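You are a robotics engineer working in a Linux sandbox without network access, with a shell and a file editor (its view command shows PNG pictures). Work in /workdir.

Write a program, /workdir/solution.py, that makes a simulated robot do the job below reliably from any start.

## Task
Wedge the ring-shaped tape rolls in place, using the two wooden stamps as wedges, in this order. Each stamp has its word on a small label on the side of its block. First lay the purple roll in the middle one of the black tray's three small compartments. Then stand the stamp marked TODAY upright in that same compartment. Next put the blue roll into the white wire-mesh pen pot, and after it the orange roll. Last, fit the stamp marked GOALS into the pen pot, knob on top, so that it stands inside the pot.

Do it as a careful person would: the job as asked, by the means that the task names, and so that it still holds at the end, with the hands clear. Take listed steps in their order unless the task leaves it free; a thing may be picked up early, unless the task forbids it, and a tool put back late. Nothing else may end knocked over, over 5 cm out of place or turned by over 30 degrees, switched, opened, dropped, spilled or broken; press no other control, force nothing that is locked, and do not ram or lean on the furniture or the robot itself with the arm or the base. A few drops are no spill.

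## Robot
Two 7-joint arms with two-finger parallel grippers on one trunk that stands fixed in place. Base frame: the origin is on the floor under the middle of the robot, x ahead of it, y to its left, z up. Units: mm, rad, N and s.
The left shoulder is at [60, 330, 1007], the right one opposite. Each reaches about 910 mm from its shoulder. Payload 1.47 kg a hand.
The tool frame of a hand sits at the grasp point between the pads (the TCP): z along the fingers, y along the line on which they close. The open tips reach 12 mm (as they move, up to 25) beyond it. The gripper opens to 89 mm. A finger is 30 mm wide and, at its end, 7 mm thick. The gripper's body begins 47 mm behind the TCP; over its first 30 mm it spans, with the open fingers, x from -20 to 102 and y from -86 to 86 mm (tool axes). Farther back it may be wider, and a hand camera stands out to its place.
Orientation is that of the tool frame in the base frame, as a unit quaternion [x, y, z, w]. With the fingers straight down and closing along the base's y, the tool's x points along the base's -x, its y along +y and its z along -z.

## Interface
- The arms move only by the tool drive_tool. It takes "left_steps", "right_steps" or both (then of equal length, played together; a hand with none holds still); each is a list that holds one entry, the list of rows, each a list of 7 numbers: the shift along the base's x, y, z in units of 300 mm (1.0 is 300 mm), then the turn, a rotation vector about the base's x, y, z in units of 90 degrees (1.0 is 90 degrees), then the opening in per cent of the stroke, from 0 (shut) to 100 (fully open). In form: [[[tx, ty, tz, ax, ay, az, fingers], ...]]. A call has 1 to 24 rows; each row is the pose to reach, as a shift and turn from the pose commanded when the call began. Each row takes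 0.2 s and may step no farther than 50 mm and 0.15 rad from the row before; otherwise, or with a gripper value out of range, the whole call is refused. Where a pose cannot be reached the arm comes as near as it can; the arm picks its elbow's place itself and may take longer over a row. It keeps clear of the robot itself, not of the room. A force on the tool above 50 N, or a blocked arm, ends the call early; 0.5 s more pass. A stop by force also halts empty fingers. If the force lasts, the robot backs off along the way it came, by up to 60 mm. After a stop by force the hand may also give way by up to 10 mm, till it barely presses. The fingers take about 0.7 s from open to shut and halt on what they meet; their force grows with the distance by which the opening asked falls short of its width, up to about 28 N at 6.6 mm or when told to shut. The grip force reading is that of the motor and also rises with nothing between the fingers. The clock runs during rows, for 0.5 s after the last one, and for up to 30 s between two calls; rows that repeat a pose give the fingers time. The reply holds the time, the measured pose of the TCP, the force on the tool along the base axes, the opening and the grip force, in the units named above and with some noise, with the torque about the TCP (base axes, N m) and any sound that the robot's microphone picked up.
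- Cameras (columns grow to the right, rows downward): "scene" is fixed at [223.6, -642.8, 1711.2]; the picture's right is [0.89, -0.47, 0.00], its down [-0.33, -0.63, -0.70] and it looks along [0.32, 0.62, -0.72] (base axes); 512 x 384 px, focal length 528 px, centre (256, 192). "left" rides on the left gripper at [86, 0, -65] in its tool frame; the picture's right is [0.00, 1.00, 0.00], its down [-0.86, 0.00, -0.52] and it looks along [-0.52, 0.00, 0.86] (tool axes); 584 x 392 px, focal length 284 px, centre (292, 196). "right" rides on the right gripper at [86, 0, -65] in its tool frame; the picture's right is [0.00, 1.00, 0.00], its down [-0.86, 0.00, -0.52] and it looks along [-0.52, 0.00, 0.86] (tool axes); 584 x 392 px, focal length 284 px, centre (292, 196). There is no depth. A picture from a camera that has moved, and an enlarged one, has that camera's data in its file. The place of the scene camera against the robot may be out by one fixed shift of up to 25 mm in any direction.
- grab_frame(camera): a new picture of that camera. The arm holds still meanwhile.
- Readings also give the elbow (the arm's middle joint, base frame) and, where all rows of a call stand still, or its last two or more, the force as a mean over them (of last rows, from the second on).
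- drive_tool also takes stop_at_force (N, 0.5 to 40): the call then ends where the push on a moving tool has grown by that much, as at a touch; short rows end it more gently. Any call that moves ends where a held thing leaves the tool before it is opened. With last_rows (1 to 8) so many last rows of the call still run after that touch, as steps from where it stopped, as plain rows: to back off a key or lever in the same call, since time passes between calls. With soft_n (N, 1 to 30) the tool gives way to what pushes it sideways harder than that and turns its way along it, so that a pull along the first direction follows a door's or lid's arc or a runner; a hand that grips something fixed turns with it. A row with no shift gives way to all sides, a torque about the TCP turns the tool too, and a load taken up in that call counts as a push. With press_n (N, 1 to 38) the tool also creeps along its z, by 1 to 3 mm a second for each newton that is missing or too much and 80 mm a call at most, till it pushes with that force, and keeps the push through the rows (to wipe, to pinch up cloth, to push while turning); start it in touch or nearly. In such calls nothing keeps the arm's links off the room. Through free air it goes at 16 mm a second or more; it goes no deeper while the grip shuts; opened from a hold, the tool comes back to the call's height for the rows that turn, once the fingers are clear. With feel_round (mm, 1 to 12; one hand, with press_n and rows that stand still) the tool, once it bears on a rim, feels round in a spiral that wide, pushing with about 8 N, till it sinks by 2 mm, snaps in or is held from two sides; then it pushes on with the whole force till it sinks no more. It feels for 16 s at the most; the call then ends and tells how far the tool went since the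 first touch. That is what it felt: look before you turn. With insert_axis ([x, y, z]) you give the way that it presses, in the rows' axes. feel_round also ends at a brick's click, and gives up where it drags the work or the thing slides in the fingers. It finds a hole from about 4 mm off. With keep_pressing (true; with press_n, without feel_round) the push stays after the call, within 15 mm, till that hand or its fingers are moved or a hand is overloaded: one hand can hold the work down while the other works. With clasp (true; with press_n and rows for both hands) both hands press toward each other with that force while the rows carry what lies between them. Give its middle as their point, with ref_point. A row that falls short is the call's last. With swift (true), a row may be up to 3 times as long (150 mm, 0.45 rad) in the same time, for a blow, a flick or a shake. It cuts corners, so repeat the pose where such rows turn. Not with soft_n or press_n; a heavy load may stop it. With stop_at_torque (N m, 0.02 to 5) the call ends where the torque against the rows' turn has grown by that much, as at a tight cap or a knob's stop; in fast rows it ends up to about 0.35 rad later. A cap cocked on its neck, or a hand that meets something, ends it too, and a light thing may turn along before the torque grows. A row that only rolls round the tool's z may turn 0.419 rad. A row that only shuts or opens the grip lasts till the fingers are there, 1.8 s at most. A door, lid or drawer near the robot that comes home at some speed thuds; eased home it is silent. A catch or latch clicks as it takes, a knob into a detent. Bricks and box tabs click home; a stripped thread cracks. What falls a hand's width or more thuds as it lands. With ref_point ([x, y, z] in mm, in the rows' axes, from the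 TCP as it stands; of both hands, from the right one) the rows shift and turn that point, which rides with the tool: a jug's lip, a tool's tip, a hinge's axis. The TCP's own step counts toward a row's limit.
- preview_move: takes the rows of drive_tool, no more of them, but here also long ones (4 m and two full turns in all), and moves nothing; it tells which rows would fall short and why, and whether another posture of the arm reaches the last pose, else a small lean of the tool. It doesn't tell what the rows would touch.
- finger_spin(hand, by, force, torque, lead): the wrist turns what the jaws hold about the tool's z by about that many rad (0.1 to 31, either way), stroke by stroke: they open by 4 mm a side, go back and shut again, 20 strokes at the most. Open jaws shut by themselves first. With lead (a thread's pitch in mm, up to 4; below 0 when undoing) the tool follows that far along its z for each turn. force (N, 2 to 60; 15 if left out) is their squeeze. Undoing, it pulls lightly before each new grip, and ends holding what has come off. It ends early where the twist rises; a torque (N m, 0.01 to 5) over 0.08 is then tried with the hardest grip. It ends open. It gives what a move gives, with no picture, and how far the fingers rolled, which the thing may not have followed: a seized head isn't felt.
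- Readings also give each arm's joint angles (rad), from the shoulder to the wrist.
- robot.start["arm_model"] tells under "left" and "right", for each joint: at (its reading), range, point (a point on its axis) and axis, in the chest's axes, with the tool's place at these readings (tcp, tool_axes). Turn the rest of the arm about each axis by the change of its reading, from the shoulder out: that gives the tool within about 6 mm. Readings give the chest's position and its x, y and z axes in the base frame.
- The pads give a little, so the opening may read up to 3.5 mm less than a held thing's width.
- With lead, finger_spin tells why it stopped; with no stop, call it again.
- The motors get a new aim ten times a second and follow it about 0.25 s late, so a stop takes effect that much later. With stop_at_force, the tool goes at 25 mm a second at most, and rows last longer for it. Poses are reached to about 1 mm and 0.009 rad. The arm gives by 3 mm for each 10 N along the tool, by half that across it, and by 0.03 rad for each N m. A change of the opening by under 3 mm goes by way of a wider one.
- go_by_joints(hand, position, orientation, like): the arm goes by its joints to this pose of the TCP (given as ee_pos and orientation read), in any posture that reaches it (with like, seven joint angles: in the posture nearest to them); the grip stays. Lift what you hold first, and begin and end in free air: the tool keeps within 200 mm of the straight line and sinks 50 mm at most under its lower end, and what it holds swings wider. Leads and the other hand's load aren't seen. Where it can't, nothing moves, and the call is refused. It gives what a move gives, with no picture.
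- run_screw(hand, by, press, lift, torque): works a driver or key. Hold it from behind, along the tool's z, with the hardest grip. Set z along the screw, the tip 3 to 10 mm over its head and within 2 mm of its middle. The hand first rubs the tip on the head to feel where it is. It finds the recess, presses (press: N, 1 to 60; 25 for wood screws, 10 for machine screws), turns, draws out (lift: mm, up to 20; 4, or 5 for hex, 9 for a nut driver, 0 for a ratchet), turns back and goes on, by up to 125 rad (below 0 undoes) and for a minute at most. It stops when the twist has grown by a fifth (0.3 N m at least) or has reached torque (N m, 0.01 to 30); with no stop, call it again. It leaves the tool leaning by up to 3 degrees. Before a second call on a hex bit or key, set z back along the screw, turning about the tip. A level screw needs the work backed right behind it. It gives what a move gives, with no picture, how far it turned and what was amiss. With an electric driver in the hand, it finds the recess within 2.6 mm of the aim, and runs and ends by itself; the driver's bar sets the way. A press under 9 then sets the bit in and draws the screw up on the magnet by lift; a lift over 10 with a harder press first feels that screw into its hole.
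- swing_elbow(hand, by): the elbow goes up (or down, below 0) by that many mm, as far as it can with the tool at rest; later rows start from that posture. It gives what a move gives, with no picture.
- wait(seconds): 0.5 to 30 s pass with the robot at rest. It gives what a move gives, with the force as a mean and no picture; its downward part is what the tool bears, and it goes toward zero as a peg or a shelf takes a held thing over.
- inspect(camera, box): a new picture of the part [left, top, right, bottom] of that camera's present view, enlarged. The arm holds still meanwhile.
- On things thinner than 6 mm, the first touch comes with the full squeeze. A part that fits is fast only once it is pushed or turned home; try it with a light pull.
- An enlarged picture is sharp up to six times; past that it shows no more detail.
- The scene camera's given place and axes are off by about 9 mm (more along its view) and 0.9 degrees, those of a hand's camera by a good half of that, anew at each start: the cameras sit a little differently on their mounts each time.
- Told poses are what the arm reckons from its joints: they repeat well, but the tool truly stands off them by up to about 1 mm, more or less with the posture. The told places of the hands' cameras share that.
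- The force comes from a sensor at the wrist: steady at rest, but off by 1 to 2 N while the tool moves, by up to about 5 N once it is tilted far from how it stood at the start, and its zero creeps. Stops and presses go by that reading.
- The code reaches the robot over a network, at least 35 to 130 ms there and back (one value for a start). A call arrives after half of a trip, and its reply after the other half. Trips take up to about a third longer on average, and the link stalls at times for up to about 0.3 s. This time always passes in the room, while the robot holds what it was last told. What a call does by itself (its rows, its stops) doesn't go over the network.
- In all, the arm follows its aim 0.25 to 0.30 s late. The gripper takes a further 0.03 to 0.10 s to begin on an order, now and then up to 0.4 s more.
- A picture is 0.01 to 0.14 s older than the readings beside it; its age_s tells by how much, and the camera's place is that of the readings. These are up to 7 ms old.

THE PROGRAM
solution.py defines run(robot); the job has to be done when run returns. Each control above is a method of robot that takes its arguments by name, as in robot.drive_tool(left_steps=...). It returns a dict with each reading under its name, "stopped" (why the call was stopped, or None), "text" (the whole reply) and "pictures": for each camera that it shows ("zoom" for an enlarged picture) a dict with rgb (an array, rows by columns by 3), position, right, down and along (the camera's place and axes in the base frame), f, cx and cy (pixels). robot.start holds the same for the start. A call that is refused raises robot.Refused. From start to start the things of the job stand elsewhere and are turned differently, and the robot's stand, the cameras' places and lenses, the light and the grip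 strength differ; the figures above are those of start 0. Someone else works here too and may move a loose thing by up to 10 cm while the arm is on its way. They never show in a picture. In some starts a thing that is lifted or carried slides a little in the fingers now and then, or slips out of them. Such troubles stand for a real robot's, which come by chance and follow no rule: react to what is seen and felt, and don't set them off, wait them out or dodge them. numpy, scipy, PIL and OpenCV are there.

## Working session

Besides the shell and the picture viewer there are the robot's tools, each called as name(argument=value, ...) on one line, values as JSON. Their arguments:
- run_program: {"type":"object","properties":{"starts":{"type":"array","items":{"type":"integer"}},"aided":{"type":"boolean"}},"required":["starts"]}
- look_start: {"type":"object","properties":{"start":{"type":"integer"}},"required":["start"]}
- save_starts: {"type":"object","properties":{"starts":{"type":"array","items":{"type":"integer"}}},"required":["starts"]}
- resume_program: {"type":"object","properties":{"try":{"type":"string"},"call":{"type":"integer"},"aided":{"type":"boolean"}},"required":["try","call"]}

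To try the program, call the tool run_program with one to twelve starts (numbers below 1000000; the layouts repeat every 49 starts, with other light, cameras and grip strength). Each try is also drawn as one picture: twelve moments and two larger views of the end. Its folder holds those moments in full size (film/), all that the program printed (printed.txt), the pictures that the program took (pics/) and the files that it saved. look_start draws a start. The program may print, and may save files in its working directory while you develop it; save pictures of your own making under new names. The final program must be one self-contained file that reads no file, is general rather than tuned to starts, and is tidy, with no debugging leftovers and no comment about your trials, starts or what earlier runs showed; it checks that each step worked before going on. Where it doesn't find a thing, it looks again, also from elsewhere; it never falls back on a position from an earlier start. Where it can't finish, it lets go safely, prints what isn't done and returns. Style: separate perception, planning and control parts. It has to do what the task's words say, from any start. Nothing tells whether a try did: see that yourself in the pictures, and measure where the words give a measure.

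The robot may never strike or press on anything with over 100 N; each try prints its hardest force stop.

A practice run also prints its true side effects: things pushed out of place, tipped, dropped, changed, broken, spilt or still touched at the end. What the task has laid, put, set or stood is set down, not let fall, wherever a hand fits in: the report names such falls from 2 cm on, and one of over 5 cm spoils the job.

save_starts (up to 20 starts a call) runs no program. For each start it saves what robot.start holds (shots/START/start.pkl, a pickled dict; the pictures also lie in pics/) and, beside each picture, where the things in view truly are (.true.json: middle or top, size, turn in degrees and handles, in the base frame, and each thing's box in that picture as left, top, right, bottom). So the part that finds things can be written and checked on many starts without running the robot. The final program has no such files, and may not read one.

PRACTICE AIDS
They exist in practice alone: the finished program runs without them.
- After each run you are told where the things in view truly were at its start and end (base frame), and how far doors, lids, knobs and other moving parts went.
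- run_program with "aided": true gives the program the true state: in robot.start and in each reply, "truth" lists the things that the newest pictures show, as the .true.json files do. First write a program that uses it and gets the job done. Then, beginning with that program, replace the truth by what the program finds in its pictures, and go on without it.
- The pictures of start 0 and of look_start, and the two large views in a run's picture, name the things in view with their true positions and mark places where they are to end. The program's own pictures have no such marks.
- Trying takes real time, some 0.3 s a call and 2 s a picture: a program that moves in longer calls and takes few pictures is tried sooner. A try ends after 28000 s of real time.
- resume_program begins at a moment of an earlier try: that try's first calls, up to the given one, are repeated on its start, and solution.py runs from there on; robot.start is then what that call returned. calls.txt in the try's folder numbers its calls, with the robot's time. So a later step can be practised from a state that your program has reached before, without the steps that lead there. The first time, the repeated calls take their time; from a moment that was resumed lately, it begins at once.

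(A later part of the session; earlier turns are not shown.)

```bash
cd /workdir && cat dev/p3_fit.py; sed -n 1,230p dev/p4_find.py
```

```text
# ======================================================================================
# Perception: fitting models to the edges in pictures
# ======================================================================================

EDGE_STRENGTH = 0.035                                # relative change of colour per pixel that counts as an edge

# How far a pose may stray from its first guess: shift in mm, then turn in rad.
STANDING = np.array([30.0, 30.0, 0.01, 1e-4, 1e-4, 0.5])
LOOSE = np.array([30.0, 30.0, 3.0, 0.08, 0.08, 0.5])
TUMBLED = np.array([30.0, 30.0, 30.0, 0.5, 0.5, 0.5])
UNMOVED = np.array([0.25, 0.25, 0.01, 1e-4, 1e-4, 0.004])
GRIPPED = np.array([1.0, 0.3, 2.0, 0.01, 0.03, 0.02])    # along the pads, across them, and upward
MOUNT_SPREAD = np.array([4.0, 4.0, 4.0, 0.01, 0.01, 0.01])


class EdgeSearch:
    """The strength of a picture's edges along short lines across a model's edges."""

    STEP = 0.5

    def __init__(self, view, shape, frame, reach):
        rows = shape.edges(apply(inverse(frame), view.eye))
        points, tangents = apply(frame, rows[:, :3]), rows[:, 3:6] @ frame[:3, :3].T
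        pixels = view.project(points)
        along = unit(view.project(points + tangents) - pixels)
        across = along[:, ::-1] * [-1.0, 1.0]
        if isinstance(shape, Fingers):
            keep = ((pixels > 4) & (pixels < view.size - 5)).all(1)
        else:
            keep = view.unblocked(pixels + 2 * across) & view.unblocked(pixels - 2 * across)
        self.sector = np.round(np.arctan2(rows[keep, 4], rows[keep, 3]) / (np.pi / 4)).astype(int) % 4
        self.points, pixels, along, across = points[keep], pixels[keep], along[keep], across[keep]
        local = (self.points - view.eye) @ view.axes
        slope = np.column_stack([across, -np.sum(across * local[:, :2], 1) / local[:, 2]])
        self.gradient = (slope * view.focal / local[:, 2:]) @ view.axes.T      # pixels per mm
        self.reach = np.clip(reach * np.linalg.norm(self.gradient, axis=1), 1.5, 30.0)
        count = int((self.reach.max(initial=0.0) + 1.0) / self.STEP)
        self.offsets = np.arange(-count, count + 1) * self.STEP
        self.strength, self.certainty = self.measure(view, pixels, along, across, rows[keep, 6])

    def measure(self, view, pixels, along, across, cues):
        offsets = np.arange(-(len(self.offsets) // 2) - 4, len(self.offsets) // 2 + 5) * self.STEP
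        lines = pixels[:, None] + offsets[:, None] * across[:, None]
        strips = np.stack([view.sample(view.colour, lines + side * along[:, None]) for side in (-1.2, 0.0, 1.2)])
        strips = (strips / np.maximum(strips.mean((0, 2), keepdims=True), 12.0)) @ CHANNELS.T
        colours, askew = strips.mean(0), np.linalg.norm(strips[2] - strips[0], axis=2)[:, 4:-4] / 2.4
        step = (colours[:, 5:-3] - colours[:, 3:-5]) / (2 * self.STEP)
        any_step = np.linalg.norm(step, axis=2)
        line = (colours[:, 4:-4, 0] - (colours[:, 8:, 0] + colours[:, :-8, 0]) / 2) / 2
        warmer = step[..., 1] + step[..., 2]
        by_cue = np.stack([any_step, line, step[..., 0], np.where(warmer > 0, np.minimum(any_step, 2 * warmer), 0.0)])
        inside = ((lines[:, 4:-4] > 2) & (lines[:, 4:-4] < view.size - 3)).all(-1)
        strength = np.maximum(by_cue[cues.astype(int), np.arange(len(cues))], 0.0) * inside
        return strength, strength ** 2 / (strength ** 2 + (2 * askew) ** 2 + EDGE_STRENGTH ** 2)

    def nearest_edges(self):
        """For each point, the offset in pixels of the edge that suits it best, and a weight of 0 to 1."""
        before, middle, after = self.strength[:, :-2], self.strength[:, 1:-1], self.strength[:, 2:]
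        offsets = self.offsets[1:-1]
        peaks = (middle >= before) & (middle > after) & (np.abs(offsets) <= self.reach[:, None])
        certainty = peaks * self.certainty[:, 1:-1]
        merit = certainty * middle / (middle + 3 * EDGE_STRENGTH) * np.exp(-(offsets / self.reach[:, None]) ** 2)
        best = np.arange(len(merit)), merit.argmax(1) if merit.size else np.zeros(0, int)
        bend = np.maximum(2 * middle[best] - before[best] - after[best], 1e-9)
        offset = offsets[best[1]] + self.STEP * np.clip((after[best] - before[best]) / (2 * bend), -0.5, 0.5)
        return offset, certainty[best]

    def equations(self, pivot):
        """Weighted rows and right sides for a small motion of the model about the pivot."""
        offset, weight = self.nearest_edges()
        weight = np.sqrt(weight / (1 + (offset / (0.4 * self.reach)) ** 2))
        rows = np.hstack([self.gradient, np.cross(self.points - pivot, self.gradient)])
        return rows * weight[:, None], offset * weight


def moved(frame, twist):
    return pose(frame[:3, 3] + twist[:3], turn(twist[3:]) @ frame[:3, :3])


def twist_between(first, second):
    return np.r_[second[:3, 3] - first[:3, 3], turn_between(first, second)]


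def edge_support(shape, frame, views):
    """How well the pictures bear out a model's edges in all their directions, from 0 to 1."""
    found, count = np.zeros(4), np.zeros(4)
    for view in views:
        search = EdgeSearch(view, shape, frame, 1.5)
        offset, certainty = search.nearest_edges()
        found += np.bincount(search.sector, certainty * np.exp(-(offset / (0.7 * search.reach)) ** 4), 4)
        count += np.bincount(search.sector, minlength=4)
    if count.sum() < 20:
        return 0.0
    return float(np.exp(np.average(np.log((found + 0.5) / (count + 2.0)), weights=np.sqrt(count))))


def fit_pose(shape, guess, views, spread=STANDING, axes=np.eye(3), reaches=(5.0, 4.0, 3.0, 2.0, 1.5, 1.0, 1.0)):
    """The pose near the guess at which the model's edges lie on those of the pictures."""
    to_middle, stiffness = pose(shape.middle), np.kron(np.eye(2), axes.T) / spread[:, None]
    middle = guess @ to_middle
    for reach in reaches:
        rows, sides = [stiffness], [stiffness @ twist_between(middle, guess @ to_middle)]
        for view in views:
            row, side = EdgeSearch(view, shape, middle @ inverse(to_middle), reach).equations(middle[:3, 3])
            rows.append(row)
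            sides.append(side)
        middle = moved(middle, np.linalg.lstsq(np.vstack(rows), np.concatenate(sides), rcond=None)[0])
    return middle @ inverse(to_middle)


def calibrate(views, things, reaches):
    """Fit the cameras' mounts and the poses of things that stand on the desk together, in place.

    The fingers serve as gauges.  All things share one height.
    """
    cameras = list(dict.fromkeys(view.camera for view in views))
    guesses, first = [thing.pose for thing in things], 6 * len(cameras)
    spread = np.concatenate([MOUNT_SPREAD] * len(cameras) + [STANDING] * len(things) + [[20.0]])
    for reach in reaches:
        strayed = ([twist_between(camera.mount, np.eye(4)) for camera in cameras]
                   + [twist_between(thing.pose, guess) * [1, 1, 0, 1, 1, 1] for thing, guess in zip(things, guesses)])
        normal, side = np.diag(1 / spread ** 2), np.concatenate(strayed + [[0.0]]) / spread ** 2
        for view in views:
            at = 6 * cameras.index(view.camera)
            for k, (shape, frame) in enumerate([(thing.shape, thing.pose) for thing in things]
                                               + [(Fingers(view.opening), view.tool)]):
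                search = EdgeSearch(view, shape, frame, reach)
                own, offsets = search.equations(frame[:3, 3])
                rows = np.zeros((len(offsets), len(spread)))
                rows[:, at:at + 6] = -search.equations(view.eye)[0] @ np.kron(np.eye(2), view.told[:3, :3])
                if k < len(things):
                    rows[:, first + 6 * k:first + 6 * k + 6], rows[:, -1] = own, own[:, 2]
                normal += rows.T @ rows
                side += rows.T @ offsets
        step = np.linalg.solve(normal, side)
        twists = step[:-1].reshape(-1, 6)
        for camera, twist in zip(cameras, twists):
            camera.mount = moved(camera.mount, twist)
        for thing, twist in zip(things, twists[len(cameras):]):
            thing.pose = shifted(moved(thing.pose, twist), UP * step[-1])
        for view in views:
            view.align()


# ======================================================================================
# Perception: finding the things
# ======================================================================================

# Ranges of the hue in degrees and of the saturation, against a neutral grey.
COLOURS = {"purple": ((-103, -35), (0.1, 2.0)), "blue": ((-160, -103), (0.07, 2.0)), "orange": ((10, 66), (0.13, 2.0)),
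           "stamp": ((45, 90), (0.22, 2.0)), "rubber": ((-8, 26), (0.5, 2.0)), "desk": ((20, 50), (0.2, 0.6)),
           "pot": ((-180, 180), (0.0, 0.25)), "tray": ((-180, 180), (0.0, 0.4))}
HINT, SEEN, PLAIN, CERTAIN = 0.15, 0.38, 0.55, 0.7   # degrees of edge support


def edge_directions(views, grid, level):
    """Edge normals on a level plane, averaged over the views, as cosine and sine of twice their angle."""
    total, count = np.zeros(grid.shape + (2,), np.float32), np.zeros(grid.shape, np.float32)
    points = grid.points(level)
    for view in views:
        pixels = view.project(points)
        known = cv2.erode(view.unblocked(pixels).astype(np.uint8), np.ones((3, 3), np.uint8))
        left, top, width, height = cv2.boundingRect(known)
        if width:
            part = np.s_[top:top + height, left:left + width]
            tints = view.tints(pixels[part])
            x, y = (cv2.Sobel(tints, cv2.CV_32F, *order, scale=0.125) for order in ((0, 1), (1, 0)))
            xx, yy, xy = (np.einsum("ijk,ijk->ij", a, b) for a, b in ((x, x), (y, y), (x, y)))
            total[part] += np.dstack([xx - yy, 2 * xy]) * (known[part] / (xx + yy + 2 * EDGE_STRENGTH ** 2))[..., None]
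            count += known
    return cv2.GaussianBlur(total / np.maximum(count, 1.0)[..., None], (0, 0), 0.8)


def pattern_matches(shape, views, area, floor):
    """The places and yaws on a level floor that best match a shape's pattern of edges, as (score, pose)."""
    grid, pattern = Grid(*area, 2.0), shape.pattern
    half = int(np.linalg.norm(pattern[:, :2], axis=1).max() / grid.cell) + 2
    padded = Grid(grid.low - half * grid.cell, grid.place(np.add(grid.shape, half - 1.5)), grid.cell)
    directions = edge_directions(views, padded, floor + pattern[:, 2].mean())
    best, best_yaw = np.full(grid.shape, -1.0, np.float32), np.zeros(grid.shape)
    for yaw in shape.yaws:
        points, tangents = pattern[:, :3] @ yawed(yaw).T, pattern[:, 3:6] @ yawed(yaw).T
        angles = 2 * np.arctan2(tangents[:, 0], -tangents[:, 1])
        template = np.zeros((2 * half + 1, 2 * half + 1, 2), np.float32)
        np.add.at(template, tuple(np.round(points[:, :2] / grid.cell + half).astype(int).T),
                  np.stack([np.cos(angles), np.sin(angles)], 1) / len(points))
        score = cv2.matchTemplate(directions, template, cv2.TM_CCORR)
        best_yaw[score > best] = yaw
        best = np.maximum(best, score)
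    peaks = np.argwhere((best > 0.1) & (best == ndimage.maximum_filter(best, 12)))
    peaks = peaks[np.argsort(-best[tuple(peaks.T)])[:150]]
    return [(best[tuple(peak)], pose((*grid.place(peak), floor), yawed(best_yaw[tuple(peak)]))) for peak in peaks]


def tint_of(thing, views):
    """The median tint of a thing, or None if it is not in view."""
    points, samples = apply(thing.pose, thing.shape.swatch), []
    for view in views:
        pixels = view.project(points)
        samples.extend(view.tints(pixels)[view.unblocked(pixels)])
    return np.median(samples, 0) if len(samples) >= 8 else None


def is_colour(kind, tints):
    hues, saturations = COLOURS[kind]
    hue, saturation = np.degrees(np.arctan2(tints[..., 2], tints[..., 1])), np.hypot(tints[..., 1], tints[..., 2])
    return (hues[0] <= hue) & (hue <= hues[1]) & (saturations[0] <= saturation) & (saturation <= saturations[1])


def has_its_colour(thing, views):
    tint = tint_of(thing, views)
    return tint is None or bool(is_colour(thing.kind, tint))


def refit(thing, views, spread=STANDING):
    """The thing as the views show it near its present pose, and how surely they do."""
    views = [view for view in views if view.sees(apply(thing.pose, thing.shape.swatch)).any()]
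    fitted = Thing(thing.kind, fit_pose(thing.shape, thing.pose, views, spread))
    return fitted, edge_support(fitted.shape, fitted.pose, views) * has_its_colour(fitted, views)


def surest(found):
    """The things of these (merit, thing) pairs in the order of merit, each one only once."""
    things = []
    for _, thing in sorted(found, key=lambda entry: -entry[0]):
        if all(np.linalg.norm(thing.middle - other.middle) > 28.0 for other in things):
            things.append(thing)
    return things


def find_standing(kind, views, area, floor, allowed=lambda thing: True):
    """The things of one kind that stand upright on a level floor within a rectangle."""
    shape, found = SHAPES[kind], []
    guesses = ((score, Thing(kind, frame)) for score, frame in pattern_matches(shape, views, area, floor))
    likely = ((score, guess) for score, guess in guesses if allowed(guess) and has_its_colour(guess, views))
    for score, guess in itertools.islice(likely, 6):
        thing, support = refit(guess, views)
        if support >= SEEN and allowed(thing):
            found.append((support * np.sqrt(score), thing))
    return surest(found)


def likeness_picture(kind, view):
    """For each pixel, how far it has one kind's colours and stands out from its surroundings and from the desk."""
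    tints = view.all_tints()
    around = cv2.medianBlur(np.clip(view.colour - 12.0, 0, 255).astype(np.uint8), 121) + 12.0
    contrast, wood = tints + view.camera.cast - np.log(around) @ CHANNELS.T, tints[is_colour("desk", tints)]
    standing_out = np.linalg.norm(contrast, axis=2)
    if kind == "orange" and len(wood) > 20000:
        against_desk = np.maximum(tints - np.median(wood, 0), [0.0, -np.inf, -np.inf]) * [0.8, 1.5, 1.5]
        standing_out = np.minimum(standing_out, np.linalg.norm(against_desk, axis=2))
    likeness = is_colour(kind, tints) * np.clip(standing_out / 0.2 - 0.5, 0.0, 1.0) * (view.colour.min(2) < 245.0)
    likeness = likeness.astype(np.float32)
    if kind == "stamp":
        # The rubber is red, and the label is a bright gap in the wood.
        likeness = np.maximum(likeness, is_colour("rubber", tints))
        gaps = cv2.morphologyEx(likeness, cv2.MORPH_CLOSE, cv2.getStructuringElement(cv2.MORPH_ELLIPSE, (19, 19)))
        likeness = np.maximum(likeness, gaps * (contrast[..., 0] > 0.2))
    return cv2.GaussianBlur(likeness * view.clear, (0, 0), 1.2)


class ColourHull:
    """How far each point in space looks like one kind of thing in all views."""

    def __init__(self, kind, views, floor):
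        self.kind, self.shape, self.floor = kind, SHAPES[kind], floor
        self.pictures = [(view, likeness_picture(kind, view)) for view in views]

    def at(self, points):
        total, count = 0.0, 0
        for view, picture in self.pictures:
            pixels = view.project(points)
            total, count = total + view.sample(picture, pixels), count + view.unblocked(pixels)
        return (total / np.maximum(count, 2)) ** 2 * (points[..., 2] > self.floor - 1.0)

    def patches(self, area, count):
        """The middles of the fullest patches over a rectangle."""
        grid, levels = Grid(*area, 6.0), self.floor + np.arange(3.0, 120.0, 6.0)
        fullness = ndimage.uniform_filter(np.dstack([self.at(grid.points(level)) for level in levels]), 6)
        peaks = np.argwhere((fullness > 0.03) & (fullness == ndimage.maximum_filter(fullness, 11)))
        return [np.r_[grid.place(peak[:2]), levels[peak[2]]]
                for peak in peaks[np.argsort(-fullness[tuple(peaks.T)])[:count]]]

    def fillings(self, patch, count):
        """The thing in the poses that fill a patch best: random ones, improved step by step."""
        chance, flesh = np.random.default_rng(0), self.shape.flesh - self.shape.flesh.mean(0)
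        places, turns = chance.normal(patch, 12.0, (count, 1, 3)), Rotation.random(count, chance).as_matrix()[:, None]
        for stride in np.geomspace(10.0, 1.5, 12):
            changes = chance.normal(0.0, stride, (count, 24, 6)) * (np.arange(24) > 0)[:, None]
            places = places + changes[..., :3]
            turns = Rotation.from_rotvec(changes[..., 3:].reshape(-1, 3) / 22.0).as_matrix().reshape(count, 24, 3, 3) @ turns
            scores = self.at(flesh @ turns.swapaxes(2, 3) + places[:, :, None]).mean(2)
            best = np.arange(count)[:, None], scores.argmax(1)[:, None]
            places, turns = places[best], turns[best]
        return [Thing(self.kind, pose(places[k, 0], turns[k, 0]) @ pose(-self.shape.flesh.mean(0)))
                for k in np.argsort(-scores.max(1))]

    def agreement(self, thing):
        """How fully a thing lies in the hull and covers the colour that is seen around it, from 0 to 1."""
        covered, around = 0.0, 1.0
        for view, picture in self.pictures:
            outline = np.max([view.outline_mask(solid) for solid in thing.solids()], 0)
            covered += picture[outline > 0].sum()
            around += picture[cv2.dilate(outline, np.ones((25, 25), np.uint8)) > 0].sum()
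        return np.sqrt(self.at(apply(thing.pose, self.shape.flesh)).mean()) * covered / around


def views_of(thing, views):
    """The views that show most of a thing."""
    return [view for view in views if view.sees(np.vstack(thing.solids())).mean() > 0.6]


def find_tumbled(hull, area, allowed):
    """The things of a hull's kind that lie within a rectangle in any pose, also on or against something else."""
    found = []
    for patch in hull.patches(area, 3):
        views = [view for view, _ in hull.pictures if view.sees(patch[None])[0]]
        for guess in sorted(filter(allowed, hull.fillings(patch, 120)[:60]), key=hull.agreement)[-12:]:
            thing = Thing(guess.kind, fit_pose(guess.shape, guess.pose, views, TUMBLED))
            if allowed(thing) and thing.lowest > hull.floor - 5.0:
                found.append((edge_support(thing.shape, thing.pose, views) * hull.agreement(thing), thing))
    return surest(found)


def fit_held(thing, view):
    """The pose of a held thing: where it was, unless the picture clearly shows that it has slid or swung."""
    closing, to_middle = view.tool[:3, 1], pose(thing.shape.middle)
    ahead = unit(np.cross(closing, UP))
    axes = np.stack([ahead, closing, np.cross(ahead, closing)], 1)
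    best = max(edge_support(thing.shape, thing.pose, [view]), 0.25), thing.pose
    changes = itertools.product((0.0, 3.5, 7.0, 11.0, 16.0), (0.0, -4.0, 4.0), (0.0, -0.12, 0.12, -0.3, 0.3))
    for drop, aside, swing in changes:
        guess = moved(thing.pose @ to_middle, np.r_[ahead * aside - UP * drop, closing * swing]) @ inverse(to_middle)
        frame = fit_pose(thing.shape, guess, [view], GRIPPED, axes, (3.0, 2.5, 2.0, 1.5, 1.0, 1.0))
        twist = twist_between(thing.pose @ to_middle, frame @ to_middle)
        doubt = 0.06 + 0.004 * np.linalg.norm(twist[:3]) + 0.5 * np.linalg.norm(twist[3:])
        best = max(best, (edge_support(thing.shape, frame, [view]) - doubt, frame), key=lambda entry: entry[0])
        if best[0] >= 0.62:
            break
    return best[1]


# ======================================================================================
# Perception: the stamps' labels
# ======================================================================================

WORDS = ("TODAY", "GOALS")
LABEL_PIXEL = 0.25


def word_picture(word):
    """A word as it is printed on a label: narrow bold capitals, 19 mm by 6.5 mm."""
    paper = np.zeros((120, 400), np.uint8)
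    cv2.putText(paper, word, (20, 95), cv2.FONT_HERSHEY_SIMPLEX, 3.0, 255, 13, cv2.LINE_AA)
    left, top, width, height = cv2.boundingRect(paper)
    size = round(19.0 / LABEL_PIXEL), round(6.5 / LABEL_PIXEL)
    ink = cv2.resize(paper[top:top + height, left:left + width], size, interpolation=cv2.INTER_AREA)
    return -cv2.GaussianBlur(np.pad(ink, 3).astype(np.float32), (0, 0), 1.0)


def label_frame(stamp, side):
    """The middle of one long side of a stamp's block: x to the reader's right, y into the wood, z up."""
    return stamp.pose @ pose(rotation=yawed(90.0 + 90.0 * side)) @ pose((0.0, -Stamp.HALF[1], 9.5))


def label_picture(view, frame):
    x, z = np.meshgrid(np.arange(-14.0, 14.0, LABEL_PIXEL), np.arange(7.5, -7.5, -LABEL_PIXEL))
    return view.sample(view.colour, view.project(apply(frame, np.dstack([x, 0 * x, z])))).mean(2)


def read_label(view, frame):
    """The word on a side of a stamp, or None if it shows none clearly."""
```

```bash
cd /workdir && sed -n 230,440p dev/p4_find.py
```

```text
    """The word on a side of a stamp, or None if it shows none clearly."""
    picture = label_picture(view, frame)
    scores = [cv2.matchTemplate(picture, word_picture(word), cv2.TM_CCOEFF_NORMED).max() for word in WORDS]
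    return WORDS[int(np.argmax(scores))] if max(scores) > 0.5 and np.ptp(scores) > 0.08 else None


# ======================================================================================
# Perception: the desk and the scene
# ======================================================================================

class Desk:
    """The desk's outline, and a height map of the other things on it.

    The map is what remains of the space above the desk once every line of sight to bare desk is carved out.
    """

    CELL, LEVELS, MARGINS = 5.0, np.arange(1.0, 260.0, 8.0), (0.0, 5.0, 10.0, 20.0, 30.0, 45.0)

    def __init__(self, views, height):
        self.grid, self.height, self.widened = Grid(*DESK_AREA, self.CELL), height, []
        self.hues = self.commonest_hues(views)
        seen = self.sightings(views, [self.verdicts(view, ()) for view in views], self.grid.points(height))
        patches = ndimage.label(ndimage.binary_opening((seen < 0).sum(0) > 0.4 * (seen != 0).sum(0), iterations=5))[0]
        sizes = np.bincount(patches.ravel(), weights=patches.ravel() > 0)
        cells = np.argwhere((sizes >= 0.12 * sizes.max())[patches])
        top = np.zeros(self.grid.shape, np.uint8)
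        cv2.fillConvexPoly(top, np.round(cv2.boxPoints(cv2.minAreaRect(cells[:, ::-1].astype(np.int32)))).astype(np.int32), 1)
        self.inland = self.CELL * ndimage.distance_transform_edt(np.pad(top, 1))[1:-1, 1:-1]

    def commonest_hues(self, views):
        planes = (view.plan_view(self.grid, self.height) for view in views)
        hues = np.vstack([tints[known][:, 1:] for tints, known in planes])
        counts, *edges = np.histogram2d(*hues[np.hypot(*hues.T) > 0.2].T, 100, [(-1, 1)] * 2)
        peak = np.unravel_index(ndimage.gaussian_filter(counts, 1.5).argmax(), counts.shape)
        return np.array([edge[index] + 0.01 for edge, index in zip(edges, peak)])

    def verdicts(self, view, things):
        """For each pixel: -1 for bare desk, 1 for something else, 0 where a finger or a known thing is in the way."""
        hues = view.all_tints()[..., 1:] / (self.hues @ self.hues)
        along, across = hues @ self.hues, hues @ [-self.hues[1], self.hues[0]]
        bare = ((along > 0.45) & (along < 1.8) & (np.abs(across) < 0.05 + 0.13 * along)).astype(np.uint8)
        blocked, patch = 1 - view.clear, np.ones((5, 5), np.uint8)
        for solid in itertools.chain(*(thing.solids() for thing in things)):
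            blocked |= view.outline_mask(solid)
        bare = cv2.morphologyEx(bare, cv2.MORPH_OPEN, patch).astype(np.float32)
        return (1.0 - 2.0 * bare) * (1 - cv2.dilate(blocked, patch))

    @staticmethod
    def sightings(views, verdicts, points):
        return np.array([view.sample(verdict, view.project(points), cv2.INTER_NEAREST)
                         for view, verdict in zip(views, verdicts)])

    def map_clutter(self, views, things):
        verdicts = [self.verdicts(view, things) for view in views]
        heights, standing = np.zeros(self.grid.shape, np.float32), self.inland > 2 * self.CELL
        for level in self.LEVELS:
            seen = self.sightings(views, verdicts, self.grid.points(self.height + level)[standing])
            standing[standing] = (seen >= 0).all(0) & (seen > 0).any(0)
            heights[standing] = level + 4.0
        heights = ndimage.grey_opening(heights, (3, 3))
        heaps, count = ndimage.label(heights)
        for heap in (heaps == number + 1 for number in range(count)):
            # Carving leaves a false peak over a wide flat thing; the height near its border is the truer one.
            border = heap & ~ndimage.binary_erosion(heap, iterations=2, border_value=1)
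            heights[heap] = np.minimum(heights[heap], 1.15 * np.percentile(heights[border], 65))
        self.widened = [cv2.dilate(heights, cv2.getStructuringElement(
            cv2.MORPH_ELLIPSE, (2 * int(margin / self.CELL) + 1,) * 2)) for margin in self.MARGINS]

    def carries(self, point):
        return self.inland[self.grid.index(point)] > 0

    def clearance(self, points):
        """Distance of points from the clutter, up to the widest margin; negative inside it."""
        index, above = self.grid.index(points), points[..., 2] - self.height
        gaps = [above - np.where(heights > 0, heights, -1e3)[index] for heights in self.widened]
        wider = [np.hypot(np.maximum(gap, 0.0), margin) for gap, margin in zip(gaps[1:], self.MARGINS)]
        return np.minimum(np.min(gaps[:1] + wider, 0), self.MARGINS[-1])


def prism_distance(prism, points):
    x, y, half_x, half_y, radius, wall, top = prism
    out_x, out_y, above = np.abs(points[..., 0] - x) - half_x, np.abs(points[..., 1] - y) - half_y, points[..., 2] - top
    aside = np.hypot(np.maximum(out_x, 0), np.maximum(out_y, 0)) + np.minimum(np.maximum(out_x, out_y), 0) - radius
    aside = np.maximum(aside, -aside - wall)
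    return np.hypot(np.maximum(aside, 0), np.maximum(above, 0)) + np.minimum(np.maximum(aside, above), 0)


class Scene:
    """What is known of the desk and the things of the job, by name."""

    KINDS = {"tray": "tray", "pot": "pot", "purple": "purple", "blue": "blue", "orange": "orange",
             "TODAY": "stamp", "GOALS": "stamp"}

    def __init__(self):
        self.desk, self.things = None, {}
        self.contents = {"tray": [], "pot": []}
        self.unread = set(WORDS)                     # stamps whose names should be checked by a label
        self.stamps_told_apart = False

    def missing(self):
        return [name for name in self.KINDS if name not in self.things]

    def take_in(self, views):
        """Calibrate the cameras on a survey of the desk, and find the things and the clutter in it."""
        calibrate(views, [], (12, 12, 9, 7, 5, 4, 3, 2, 1.5, 1, 1))
        self.things, trays = {}, find_standing("tray", views, DESK_AREA, DESK_HEIGHT)
        if not trays:
            return
        self.things["tray"] = trays[0]
        for camera in {view.camera for view in views}:
            grey = tint_of(trays[0], [view for view in views if view.camera is camera])
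            if grey is not None:
                camera.cast[1:] += grey[1:]
        self.desk = Desk(views, DESK_HEIGHT)
        for kind in ("pot", "purple", "blue", "orange", "stamp"):
            found = find_standing(kind, views, DESK_AREA, DESK_HEIGHT, lambda thing: self.desk.carries(thing.middle))
            self.things.update(zip([name for name in self.KINDS if self.KINDS[name] == kind], found))
        calibrate(views, list(self.things.values()), (4, 3, 2, 2, 1.5, 1, 1, 1))
        self.desk.height = trays[0].pose[2, 3]
        self.desk.map_clutter(views, self.things.values())

    def put(self, name, frame):
        """Note a thing's new pose; what lies in it has come along."""
        thing = self.things[name]
        motion = frame @ inverse(thing.pose)
        for content in self.contents.get(name, ()):
            self.things[content].pose = motion @ self.things[content].pose
        thing.pose = frame

    def track(self, name, views, spread=STANDING):
        """Bring a thing's pose up to date from these views, also if it was moved a little; tell whether it was seen."""
        thing = self.things[name]
        fitted, support = refit(thing, views, spread)
        if support < PLAIN and tilt(thing.pose) < 10.0:
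            for other in find_standing(thing.kind, views, square_around(thing.middle, 120.0), thing.pose[2, 3],
                                       self.is_not_another(name))[:1]:
                other, its_support = refit(other, views, spread)
                if its_support > max(support, 0.3) + 0.15:
                    fitted, support = other, its_support
        if support < SEEN:
            return False
        if name in self.contents and distance(fitted.pose, thing.pose) < 3.0:
            # What a partly hidden container does not show of its place stays as it was known.
            steady, its_support = refit(thing, views, UNMOVED)
            fitted = steady if its_support > support - 0.08 else fitted
        self.relocate(name, fitted)
        return True

    def search(self, name, views, area):
        """Where a thing that has gone astray may be, in any pose, as (sureness, thing) with the surest first."""
        kind, allowed, found = self.KINDS[name], self.is_not_another(name), []
        hull = None if name in self.contents else ColourHull(kind, views, self.desk.height)
        standing = find_standing(kind, views, area, self.desk.height, allowed)
        for thing in standing[:2] + (find_tumbled(hull, area, allowed)[:3] if hull else []):
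            showing = views_of(thing, views)
            sureness = edge_support(thing.shape, thing.pose, showing) * min(len(showing) / 2, 1.0)
            found.append((sureness * (min(hull.agreement(thing) / 0.55, 1.0) if hull else 1.0), self.settled(thing)))
        return sorted(found, key=lambda entry: -entry[0])

    def in_tray(self, points):
        return (np.abs(apply(inverse(self.things["tray"].pose), points)[..., :2]) < Tray.HALF).all(-1)

    def settled(self, thing):
        """A thing that nearly rests on the desk or the tray's floor, or is nearly level there, put exactly so."""
        floor = self.desk.height + Tray.FLOOR * (thing.kind != "tray" and self.in_tray(thing.middle))
        frame = min(thing.guises(), key=tilt)
        if tilt(frame) < 4.0 and abs(frame[2, 3] - floor) < 2.5:
            return Thing(thing.kind, pose((*frame[:2, 3], floor), yawed(heading(frame[:, 0]))))
        gap = thing.lowest - floor
        return Thing(thing.kind, shifted(frame, -UP * gap * (abs(gap) < 2.5)))

    def relocate(self, name, found):
        if name in WORDS and distance(found.pose, self.things[name].pose) > 20.0:
            self.unread.add(name)
        self.put(name, found.pose)

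    def is_not_another(self, name):
        others = [thing for other, thing in self.things.items() if other != name and thing.kind == self.KINDS[name]]
        return lambda thing: (self.desk.carries(thing.middle)
                              and all(np.linalg.norm(thing.middle - other.middle) > 25.0 for other in others))

    def name_stamp(self, name, word):
        if word != name:
            self.things[name], self.things[word] = self.things[word], self.things[name]
        self.unread, self.stamps_told_apart = set(), True

    def skyline(self, ignoring, wary_of):
        """The height to keep to over each cell of the desk; the things to be wary of may have been moved."""
        heights = np.where(self.desk.widened[4] > 0, 1.15 * self.desk.widened[4] + 5.0, 0.0)
        for name, thing in self.things.items():
            corners = np.vstack(thing.solids())
            if name not in ignoring:
                outside = np.ones(heights.shape, np.uint8)
                cv2.fillConvexPoly(outside, cv2.convexHull(np.stack(self.desk.grid.index(corners)[::-1], 1).astype(np.int32)), 0)
                near = ndimage.distance_transform_edt(outside) * Desk.CELL < (115.0 if name in wary_of else 28.0)
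                heights[near] = np.maximum(heights[near], corners[:, 2].max() - self.desk.height)
        return self.desk.height + heights

    def clearance(self, points, ignoring=()):
        """Distance of points from the things of the job, up to 60 mm; negative inside them."""
        result = np.full(points.shape[:-1], 60.0, np.float32)
        for name, thing in self.things.items():
            if name not in ignoring:
                corners = np.vstack(thing.solids())
                near = ((points > corners.min(0) - 60.0) & (points < corners.max(0) + 60.0)).all(-1)
                local = apply(inverse(thing.pose), points[near]).astype(np.float32)
                distances = [prism_distance(prism, local) for prism in thing.shape.prisms]
                result[near] = np.min(distances + [result[near]], 0)
        return result
```

```bash
cd /workdir && sed -n 1,290p dev/p5_plan.py
```

```text
# ======================================================================================
# Planning: reach and clearance
# ======================================================================================

class ArmModel:
    """The kinematics of one arm, for many poses at a time."""

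    SPAN = 645.0                                     # from shoulder to wrist, a little short of full stretch

    def __init__(self, start, hand):
        model = start["arm_model"][hand]
        chest = pose(start["chest position"], np.transpose(start["chest axes"]))
        self.readings, self.limits = np.array(model["at"]), np.array(model["range"]) + [0.15, -0.15]
        self.limits[4], self.limits[5, 0] = (-2.3, 2.3), 0.18
        self.points, self.axes = apply(chest, model["point"]), unit(np.array(model["axis"]) @ chest[:3, :3].T)
        self.tool = chest @ pose(model["tcp"], Rotation.from_matrix(np.transpose(model["tool_axes"])).as_matrix())
        self.shoulder = self.points[0]

    def forward(self, angles):
        """Tool poses, and a point and the axis of each joint, for rows of joint angles."""
        rotations, shifts = np.tile(np.eye(3), (len(angles), 1, 1)), np.zeros((len(angles), 3))
        points, axes = [], []
        for point, axis, change in zip(self.points, self.axes, (angles - self.readings).T):
            points.append(rotations @ point + shifts)
            axes.append(rotations @ axis)
            cross, change = np.cross(np.eye(3), axis), change[:, None, None]
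            rotations = rotations @ (np.eye(3) + np.sin(change) * cross + (1 - np.cos(change)) * (cross @ cross))
            shifts = points[-1] - rotations @ point
        tools = np.concatenate([rotations, shifts[..., None]], 2) @ self.tool
        return tools, np.stack(points, 1), np.stack(axes, 1)

    def solve(self, tools):
        """Joint angles for each pose, and how awkward they are (infinite: out of reach).

        The elbow is up and the wrist always bent the same way: where it comes straight, the arm may flip over.
        """
        outward = tools[:, :3, 3] - 150.0 * tools[:, :3, 2] - self.shoulder
        azimuth = np.arctan2(outward[:, 1], outward[:, 0])
        twist = wrapped(np.arctan2(tools[:, 0, 1], -tools[:, 1, 1]) - azimuth, 2 * np.pi)
        angles = np.tile([0.0, 0.3, 0.0, 1.4, 0.0, 1.1, 0.0], (len(tools), 1))
        angles[:, 0], angles[:, 6] = azimuth * self.axes[0, 2], -twist * self.axes[0, 2]
        for _ in range(18):
            reached, points, axes = self.forward(angles)
            error = np.hstack([(tools[:, :3, 3] - reached[:, :, 3]) / 300.0,
                               np.cross(reached[:, :, :3], tools[:, :3, :3], axis=1).sum(2) / 2])
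            motions = np.concatenate([np.cross(axes, reached[:, None, :, 3] - points) / 300.0, axes], 2)
            motions[:, 2] = 0.0
            normal = motions.transpose(0, 2, 1) @ motions + 1e-4 * np.eye(6)
            step = (motions @ np.linalg.solve(normal, error[..., None]))[..., 0]
            step *= 0.4 / np.maximum(np.abs(step).max(1, keepdims=True), 0.4)
            angles = np.clip(angles + step, *self.limits.T)
        span = np.linalg.norm(points[:, 5] - self.shoulder, axis=1)
        roll, bend, spin = angles[:, 4:].T
        effort = ((np.maximum(span - 605.0, 0.0) / 30.0) ** 2 + (np.maximum(0.5 - bend, 0.0) / 0.2) ** 2
                  + (roll / 1.4) ** 2 + (spin / 2.0) ** 4)
        facing_right_way = np.einsum("nij,nij->n", reached[:, :, :3], tools[:, :3, :3]) > 2.9
        return angles, np.where((np.abs(error).max(1) < 0.003) & facing_right_way & (span < self.SPAN), effort, np.inf)

    def within_reach(self, tools):
        """The poses, each drawn toward the shoulder as far as it takes to reach it."""
        tools, beyond = tools.copy(), np.arange(len(tools))
        for _ in range(12):
            wrists = tools[beyond, :3, 3] - 247.0 * tools[beyond, :3, 2] - self.shoulder
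            far = ~np.isfinite(self.solve(tools[beyond])[1]) & (np.linalg.norm(wrists, axis=1) > self.SPAN - 60.0)
            beyond = beyond[far]
            if not len(beyond):
                break
            tools[beyond, :2, 3] -= 8.0 * unit(wrists[far, :2])
        return tools


BODY_BOXES = (((-20, -52, -77), (20, 52, -47)), ((-37, -52, -150), (37, 52, -77)), ((-55, -25, -125), (-37, 25, -90)),
              ((20, -25, -90), (75, 25, -60)), ((70, -46, -95), (102, 46, -47)), ((-44, -44, -290), (44, 44, -150)))
ASLANT = 0.33                                        # the steepest slope of the line on which the fingers close


def hand_points(opening):
    """Points on the fingers, the gripper's body, its camera and the wrist, in the tool frame."""
    spacings = itertools.cycle((3.8, 9.0, 5.0, 9.0, 13.0, 18.0))
    points = [box_wires(low, high, spacing) for (low, high), spacing in zip(finger_boxes(opening), spacings)]
    return np.vstack(points + [box_wires(low, high, 18.0) for low, high in BODY_BOXES])


def clearances(scene, tools, points, ignoring):
    """For each tool pose, the least distance of the points from the job's things, the clutter and the desk."""
    result = np.zeros((3, len(tools)))
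    for first in range(0, len(tools), 200):
        part = tools[first:first + 200].astype(np.float32)
        world = points.astype(np.float32) @ part[:, :3, :3].transpose(0, 2, 1) + part[:, None, :3, 3]
        gaps = scene.clearance(world, ignoring), scene.desk.clearance(world), world[..., 2] - scene.desk.height
        result[:, first:first + 200] = np.min(gaps, 2)
    return result


def working_costs(scene, model, tools, lift, openings, ignoring):
    """The cost of working at each tool pose and of rising from it; infinite where that can't be done."""
    shape, tools = tools.shape[:-2], tools.reshape(-1, 4, 4)
    _, first, spread = np.unique(tools.reshape(-1, 16).round(2) + 0.0, axis=0, return_index=True, return_inverse=True)
    tools, lift = tools[first], np.broadcast_to(lift, shape).ravel()[first]
    leans = np.degrees(np.arccos(np.clip(-tools[:, 2, 2], -1.0, 1.0)))
    costs = np.where((leans < 75.0) & (np.abs(tools[:, 2, 1]) < ASLANT), (leans / 50.0) ** 2, np.inf)
    for rise in (0.0, 1.0):
        able = np.isfinite(costs)
        costs[able] += model.solve(shifted(tools, np.outer(rise * lift, UP))[able])[1] / 2
    able = np.isfinite(costs)
    things, clutter, desk = np.min([clearances(scene, tools[able], hand_points(opening), ignoring)
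                                    for opening in openings], 0)
    costs[able] += (np.where((things > 1.0) & (desk > 1.5), 5.0 * np.exp(-things / 3.0), np.inf)
                    + 3.0 * np.exp(-np.maximum(clutter, 0.0) / 8.0) + 0.1 * np.maximum(-clutter, 0.0))
    return costs[spread.ravel()].reshape(shape)


def travel_costs(start, tools):
    """A slight preference for poses near the present one."""
    alike = np.einsum("ij,...ij->...", start[:3, :3], tools[..., :3, :3])
    way = np.linalg.norm(tools[..., :2, 3] - start[:2, 3], axis=-1)
    return 0.25 * np.sqrt(np.maximum(3.0 - alike, 0.0)) + 0.1 * np.sqrt(way / 20.0)


def sweep(model, start, goal):
    """Poses from start to goal that swing about the shoulder, with the wrist unwinding on the way."""
    ends = []
    for tool in (start, goal):
        outward = tool[:3, 3] - model.shoulder
        azimuth, yaw = heading(outward), heading([-tool[1, 1], tool[0, 1]])
        ends.append([azimuth, np.hypot(*outward[:2]), outward[2], wrapped(yaw - azimuth),
                     *turn_between(pose(rotation=hand_axes(0.0, 0.0)), pose(rotation=yawed(-yaw)) @ tool)])
    change = np.abs(np.subtract(*ends))
    count = int(max(change[0] / 2.0, change[1] / 25.0, change[3] / 6.0, change[4:].max() / 0.1)) + 2
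    return np.array([pose(model.shoulder + yawed(azimuth) @ [radius, 0.0, height],
                          yawed(azimuth + twist) @ turn(lean) @ hand_axes(0.0, 0.0))
                     for azimuth, radius, height, twist, *lean in np.linspace(*ends, count)])


def cheapest_lanes(points, tolls):
    """The cheapest way through points given by station and lane, from the first middle lane to the last."""
    lanes = np.arange(points.shape[1])
    totals, origins = np.where(lanes == len(lanes) // 2, 0.0, np.inf), []
    for before, here, toll in zip(points, points[1:], tolls[1:]):
        lengths = np.hypot(np.linalg.norm(here[:, None] - before, axis=2), 10.0)
        options = np.where(np.abs(lanes[:, None] - lanes) <= 3, totals + lengths * toll[:, None], np.inf)
        totals = options.min(1)
        origins.append(options.argmin(1))
    way = [len(lanes) // 2]
    for origin in origins[::-1]:
        way.append(origin[way[-1]])
    return way[::-1]


def plan_route(scene, arm, goal, wary_of=(), headroom=24.0):
    """Poses that lead an arm to a goal, over everything on the way.

    An empty hand stays higher than any thing of the job could stand.  A load is carried low, and over bare desk
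    away from its edge where a small detour allows that.
    """
    across, desk = sweep(arm.model, arm.pose, goal), scene.desk
    skyline = scene.skyline(arm.carried(), wary_of) + headroom
    if not arm.held:
        skyline = np.maximum(skyline, desk.height + Pot.HEIGHT + 20.0)
    world = arm.points() @ across[:, :3, :3].transpose(0, 2, 1) + across[:, None, :3, 3]
    lanes = []
    for aside in np.outer(np.linspace(-260.0, 260.0, 53), unit(np.cross(UP, goal[:3, 3] - arm.pose[:3, 3]))):
        rise = np.max(skyline[desk.grid.index(world + aside)] - world[..., 2], 1)
        lanes.append(shifted(across, aside + np.outer(rise if arm.held else np.maximum(rise, 0.0), UP)))
    nodes = np.stack(lanes, 1)
    tolls = 1.0 + np.minimum(arm.model.solve(nodes.reshape(-1, 4, 4))[1], 30.0).reshape(nodes.shape[:2])
    if arm.held:
        loads = (nodes @ arm.load.pose)[..., :3, 3]
        under = desk.grid.index(loads)
        tolls += (loads[..., 2] + skyline[under] - 2 * desk.height) / 40.0 + 8.0 * np.exp(-desk.inland[under] / 50.0)
    route = nodes[np.arange(len(nodes)), cheapest_lanes(nodes[..., :3, 3], tolls)]
    heights = np.maximum(route[:, 2, 3], np.r_[arm.pose[2, 3], np.zeros(len(route) - 2), goal[2, 3]])
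    way = np.cumsum(np.r_[0.0, np.linalg.norm(np.diff(route[:, :2, 3], axis=0), axis=1)])
    route[:, 2, 3] = np.max(heights - 0.7 * np.abs(way[:, None] - way), 1)
    return np.concatenate([arm.model.within_reach(route), [goal]])


def plan_viewpoint(scene, arm, target, directions, ranges, ignoring=()):
    """The cost and tool pose of the best view of a point from one of the given directions."""
    outward = heading(target - arm.model.shoulder)
    axes = [hand_axes(outward + yaw, lean) for yaw in range(-120, 121, 30) for lean in (-10, 5, 20, 35, 50)]
    tools, costs = [], []
    for rank, (direction, far) in enumerate(itertools.product(directions, ranges)):
        sight = target + np.outer(np.linspace(30.0, far, 20), direction)
        hidden = min(scene.clearance(sight, ignoring).min(), scene.desk.clearance(sight).min() + 10.0) < 6.0
        for rotation in axes:
            right, down, along = -direction @ rotation @ arm.camera.seat[:3, :3]
            if abs(right) < 0.55 * along and -0.45 * along < down < 0.05 * along:
                tools.append(pose(sight[-1] - rotation @ arm.camera.seat[:3, 3], rotation))
                costs.append(0.04 * rank + 6.0 * hidden + 1.0 - along)
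    if not tools:
        return np.inf, None
    tools = np.array(tools)
    costs = np.array(costs) + arm.model.solve(tools)[1] + travel_costs(arm.pose, tools)
    able = np.isfinite(costs)
    costs[able] += np.where(clearances(scene, tools[able], arm.points(), arm.carried()).min(0) > 30.0, 0.0, np.inf)
    return costs.min(), tools[costs.argmin()]


def sight_lines(azimuths, elevations):
    return [yawed(azimuth) @ [np.cos(np.radians(up)), 0.0, np.sin(np.radians(up))]
            for azimuth in azimuths for up in elevations]


# ======================================================================================
# Planning: goals and grasps
# ======================================================================================

class Goal:
    """Where a thing is to go.  targets() gives the thing's possible poses there, and a cost for each."""

    container = None
    by_touch = True                                  # the thing is lowered until it bears on something
    leeway = 3.0                                     # how far above its target it may come to bear

    def __init__(self, scene):
        self.scene = scene

    def frame(self):
        return self.scene.things[self.container].pose

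    def rim(self):
        """The height that the thing has to pass over."""
        return self.frame()[2, 3] + SHAPES[self.container].HEIGHT

    def entry(self, targets):
        """The poses above the targets in which the thing is well clear of the rim."""
        return shifted(targets, np.maximum(self.rim() + 12.0 - targets[..., 2:3, 3], 15.0) * UP)

    def ways_in(self, target):
        """Series of poses, any one of which leads the thing from its entry past the rim."""
        return [[shifted(self.entry(target), -UP * way) for way in (6.0, 9.0)]]

    def shove(self, target):
        """A level shift to make just before the thing is set down."""
        return np.zeros(3)


class InCell(Goal):
    container = "tray"

    def frame(self):
        return super().frame() @ pose(Tray.CELL)

    def rim(self):
        return self.frame()[2, 3] + Tray.HEIGHT - Tray.FLOOR

    def contains(self, thing):
        x, y, z = apply(inverse(self.frame()), thing.pose[:3, 3])
        return abs(x) < Tray.CELL_END - 8.0 and abs(y) < 22.0 and abs(z) < 4.0 and tilt(thing.pose) < 8.0

    def roll_offset(self):
        return apply(inverse(self.frame()), self.scene.things["purple"].middle)[0]


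class RollInCell(InCell):
    """Flat at one end of the compartment, which leaves room for the stamp."""

    def targets(self):
        offsets = ((19.0, 0.0), (16.0, 0.1), (13.0, 0.7), (11.0, 2.0))
        options = [(target, cost) for side in (-1, 1) for offset, cost in offsets
                   for target in spun(self.frame() @ pose((side * offset, 0.0, 0.0)))]
        return map(np.array, zip(*options))

    def is_met(self, thing):
        return self.contains(thing) and abs(self.roll_offset()) > 9.0


class StampInCell(InCell):
    """Across the compartment in the gap beside the roll, and then up against the roll."""

    def targets(self):
        offset = self.roll_offset()
        middle = (offset - np.sign(offset) * (Roll.RADIUS + Tray.CELL_END)) / 2
        return np.array([self.frame() @ pose((middle, 0.0, 0.0), yawed(yaw)) for yaw in (90, -90)]), np.zeros(2)

    def shove(self, target):
        snug = np.sign(self.roll_offset()) * (Tray.CELL_END - 2 * Roll.RADIUS - Stamp.HALF[1] - 1.5)
        return self.frame()[:3, 0] * (snug - apply(inverse(self.frame()), target[:3, 3])[0])

    def is_met(self, thing):
        return self.contains(thing)


class InPot(Goal):
    container = "pot"

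    def pile(self):
```

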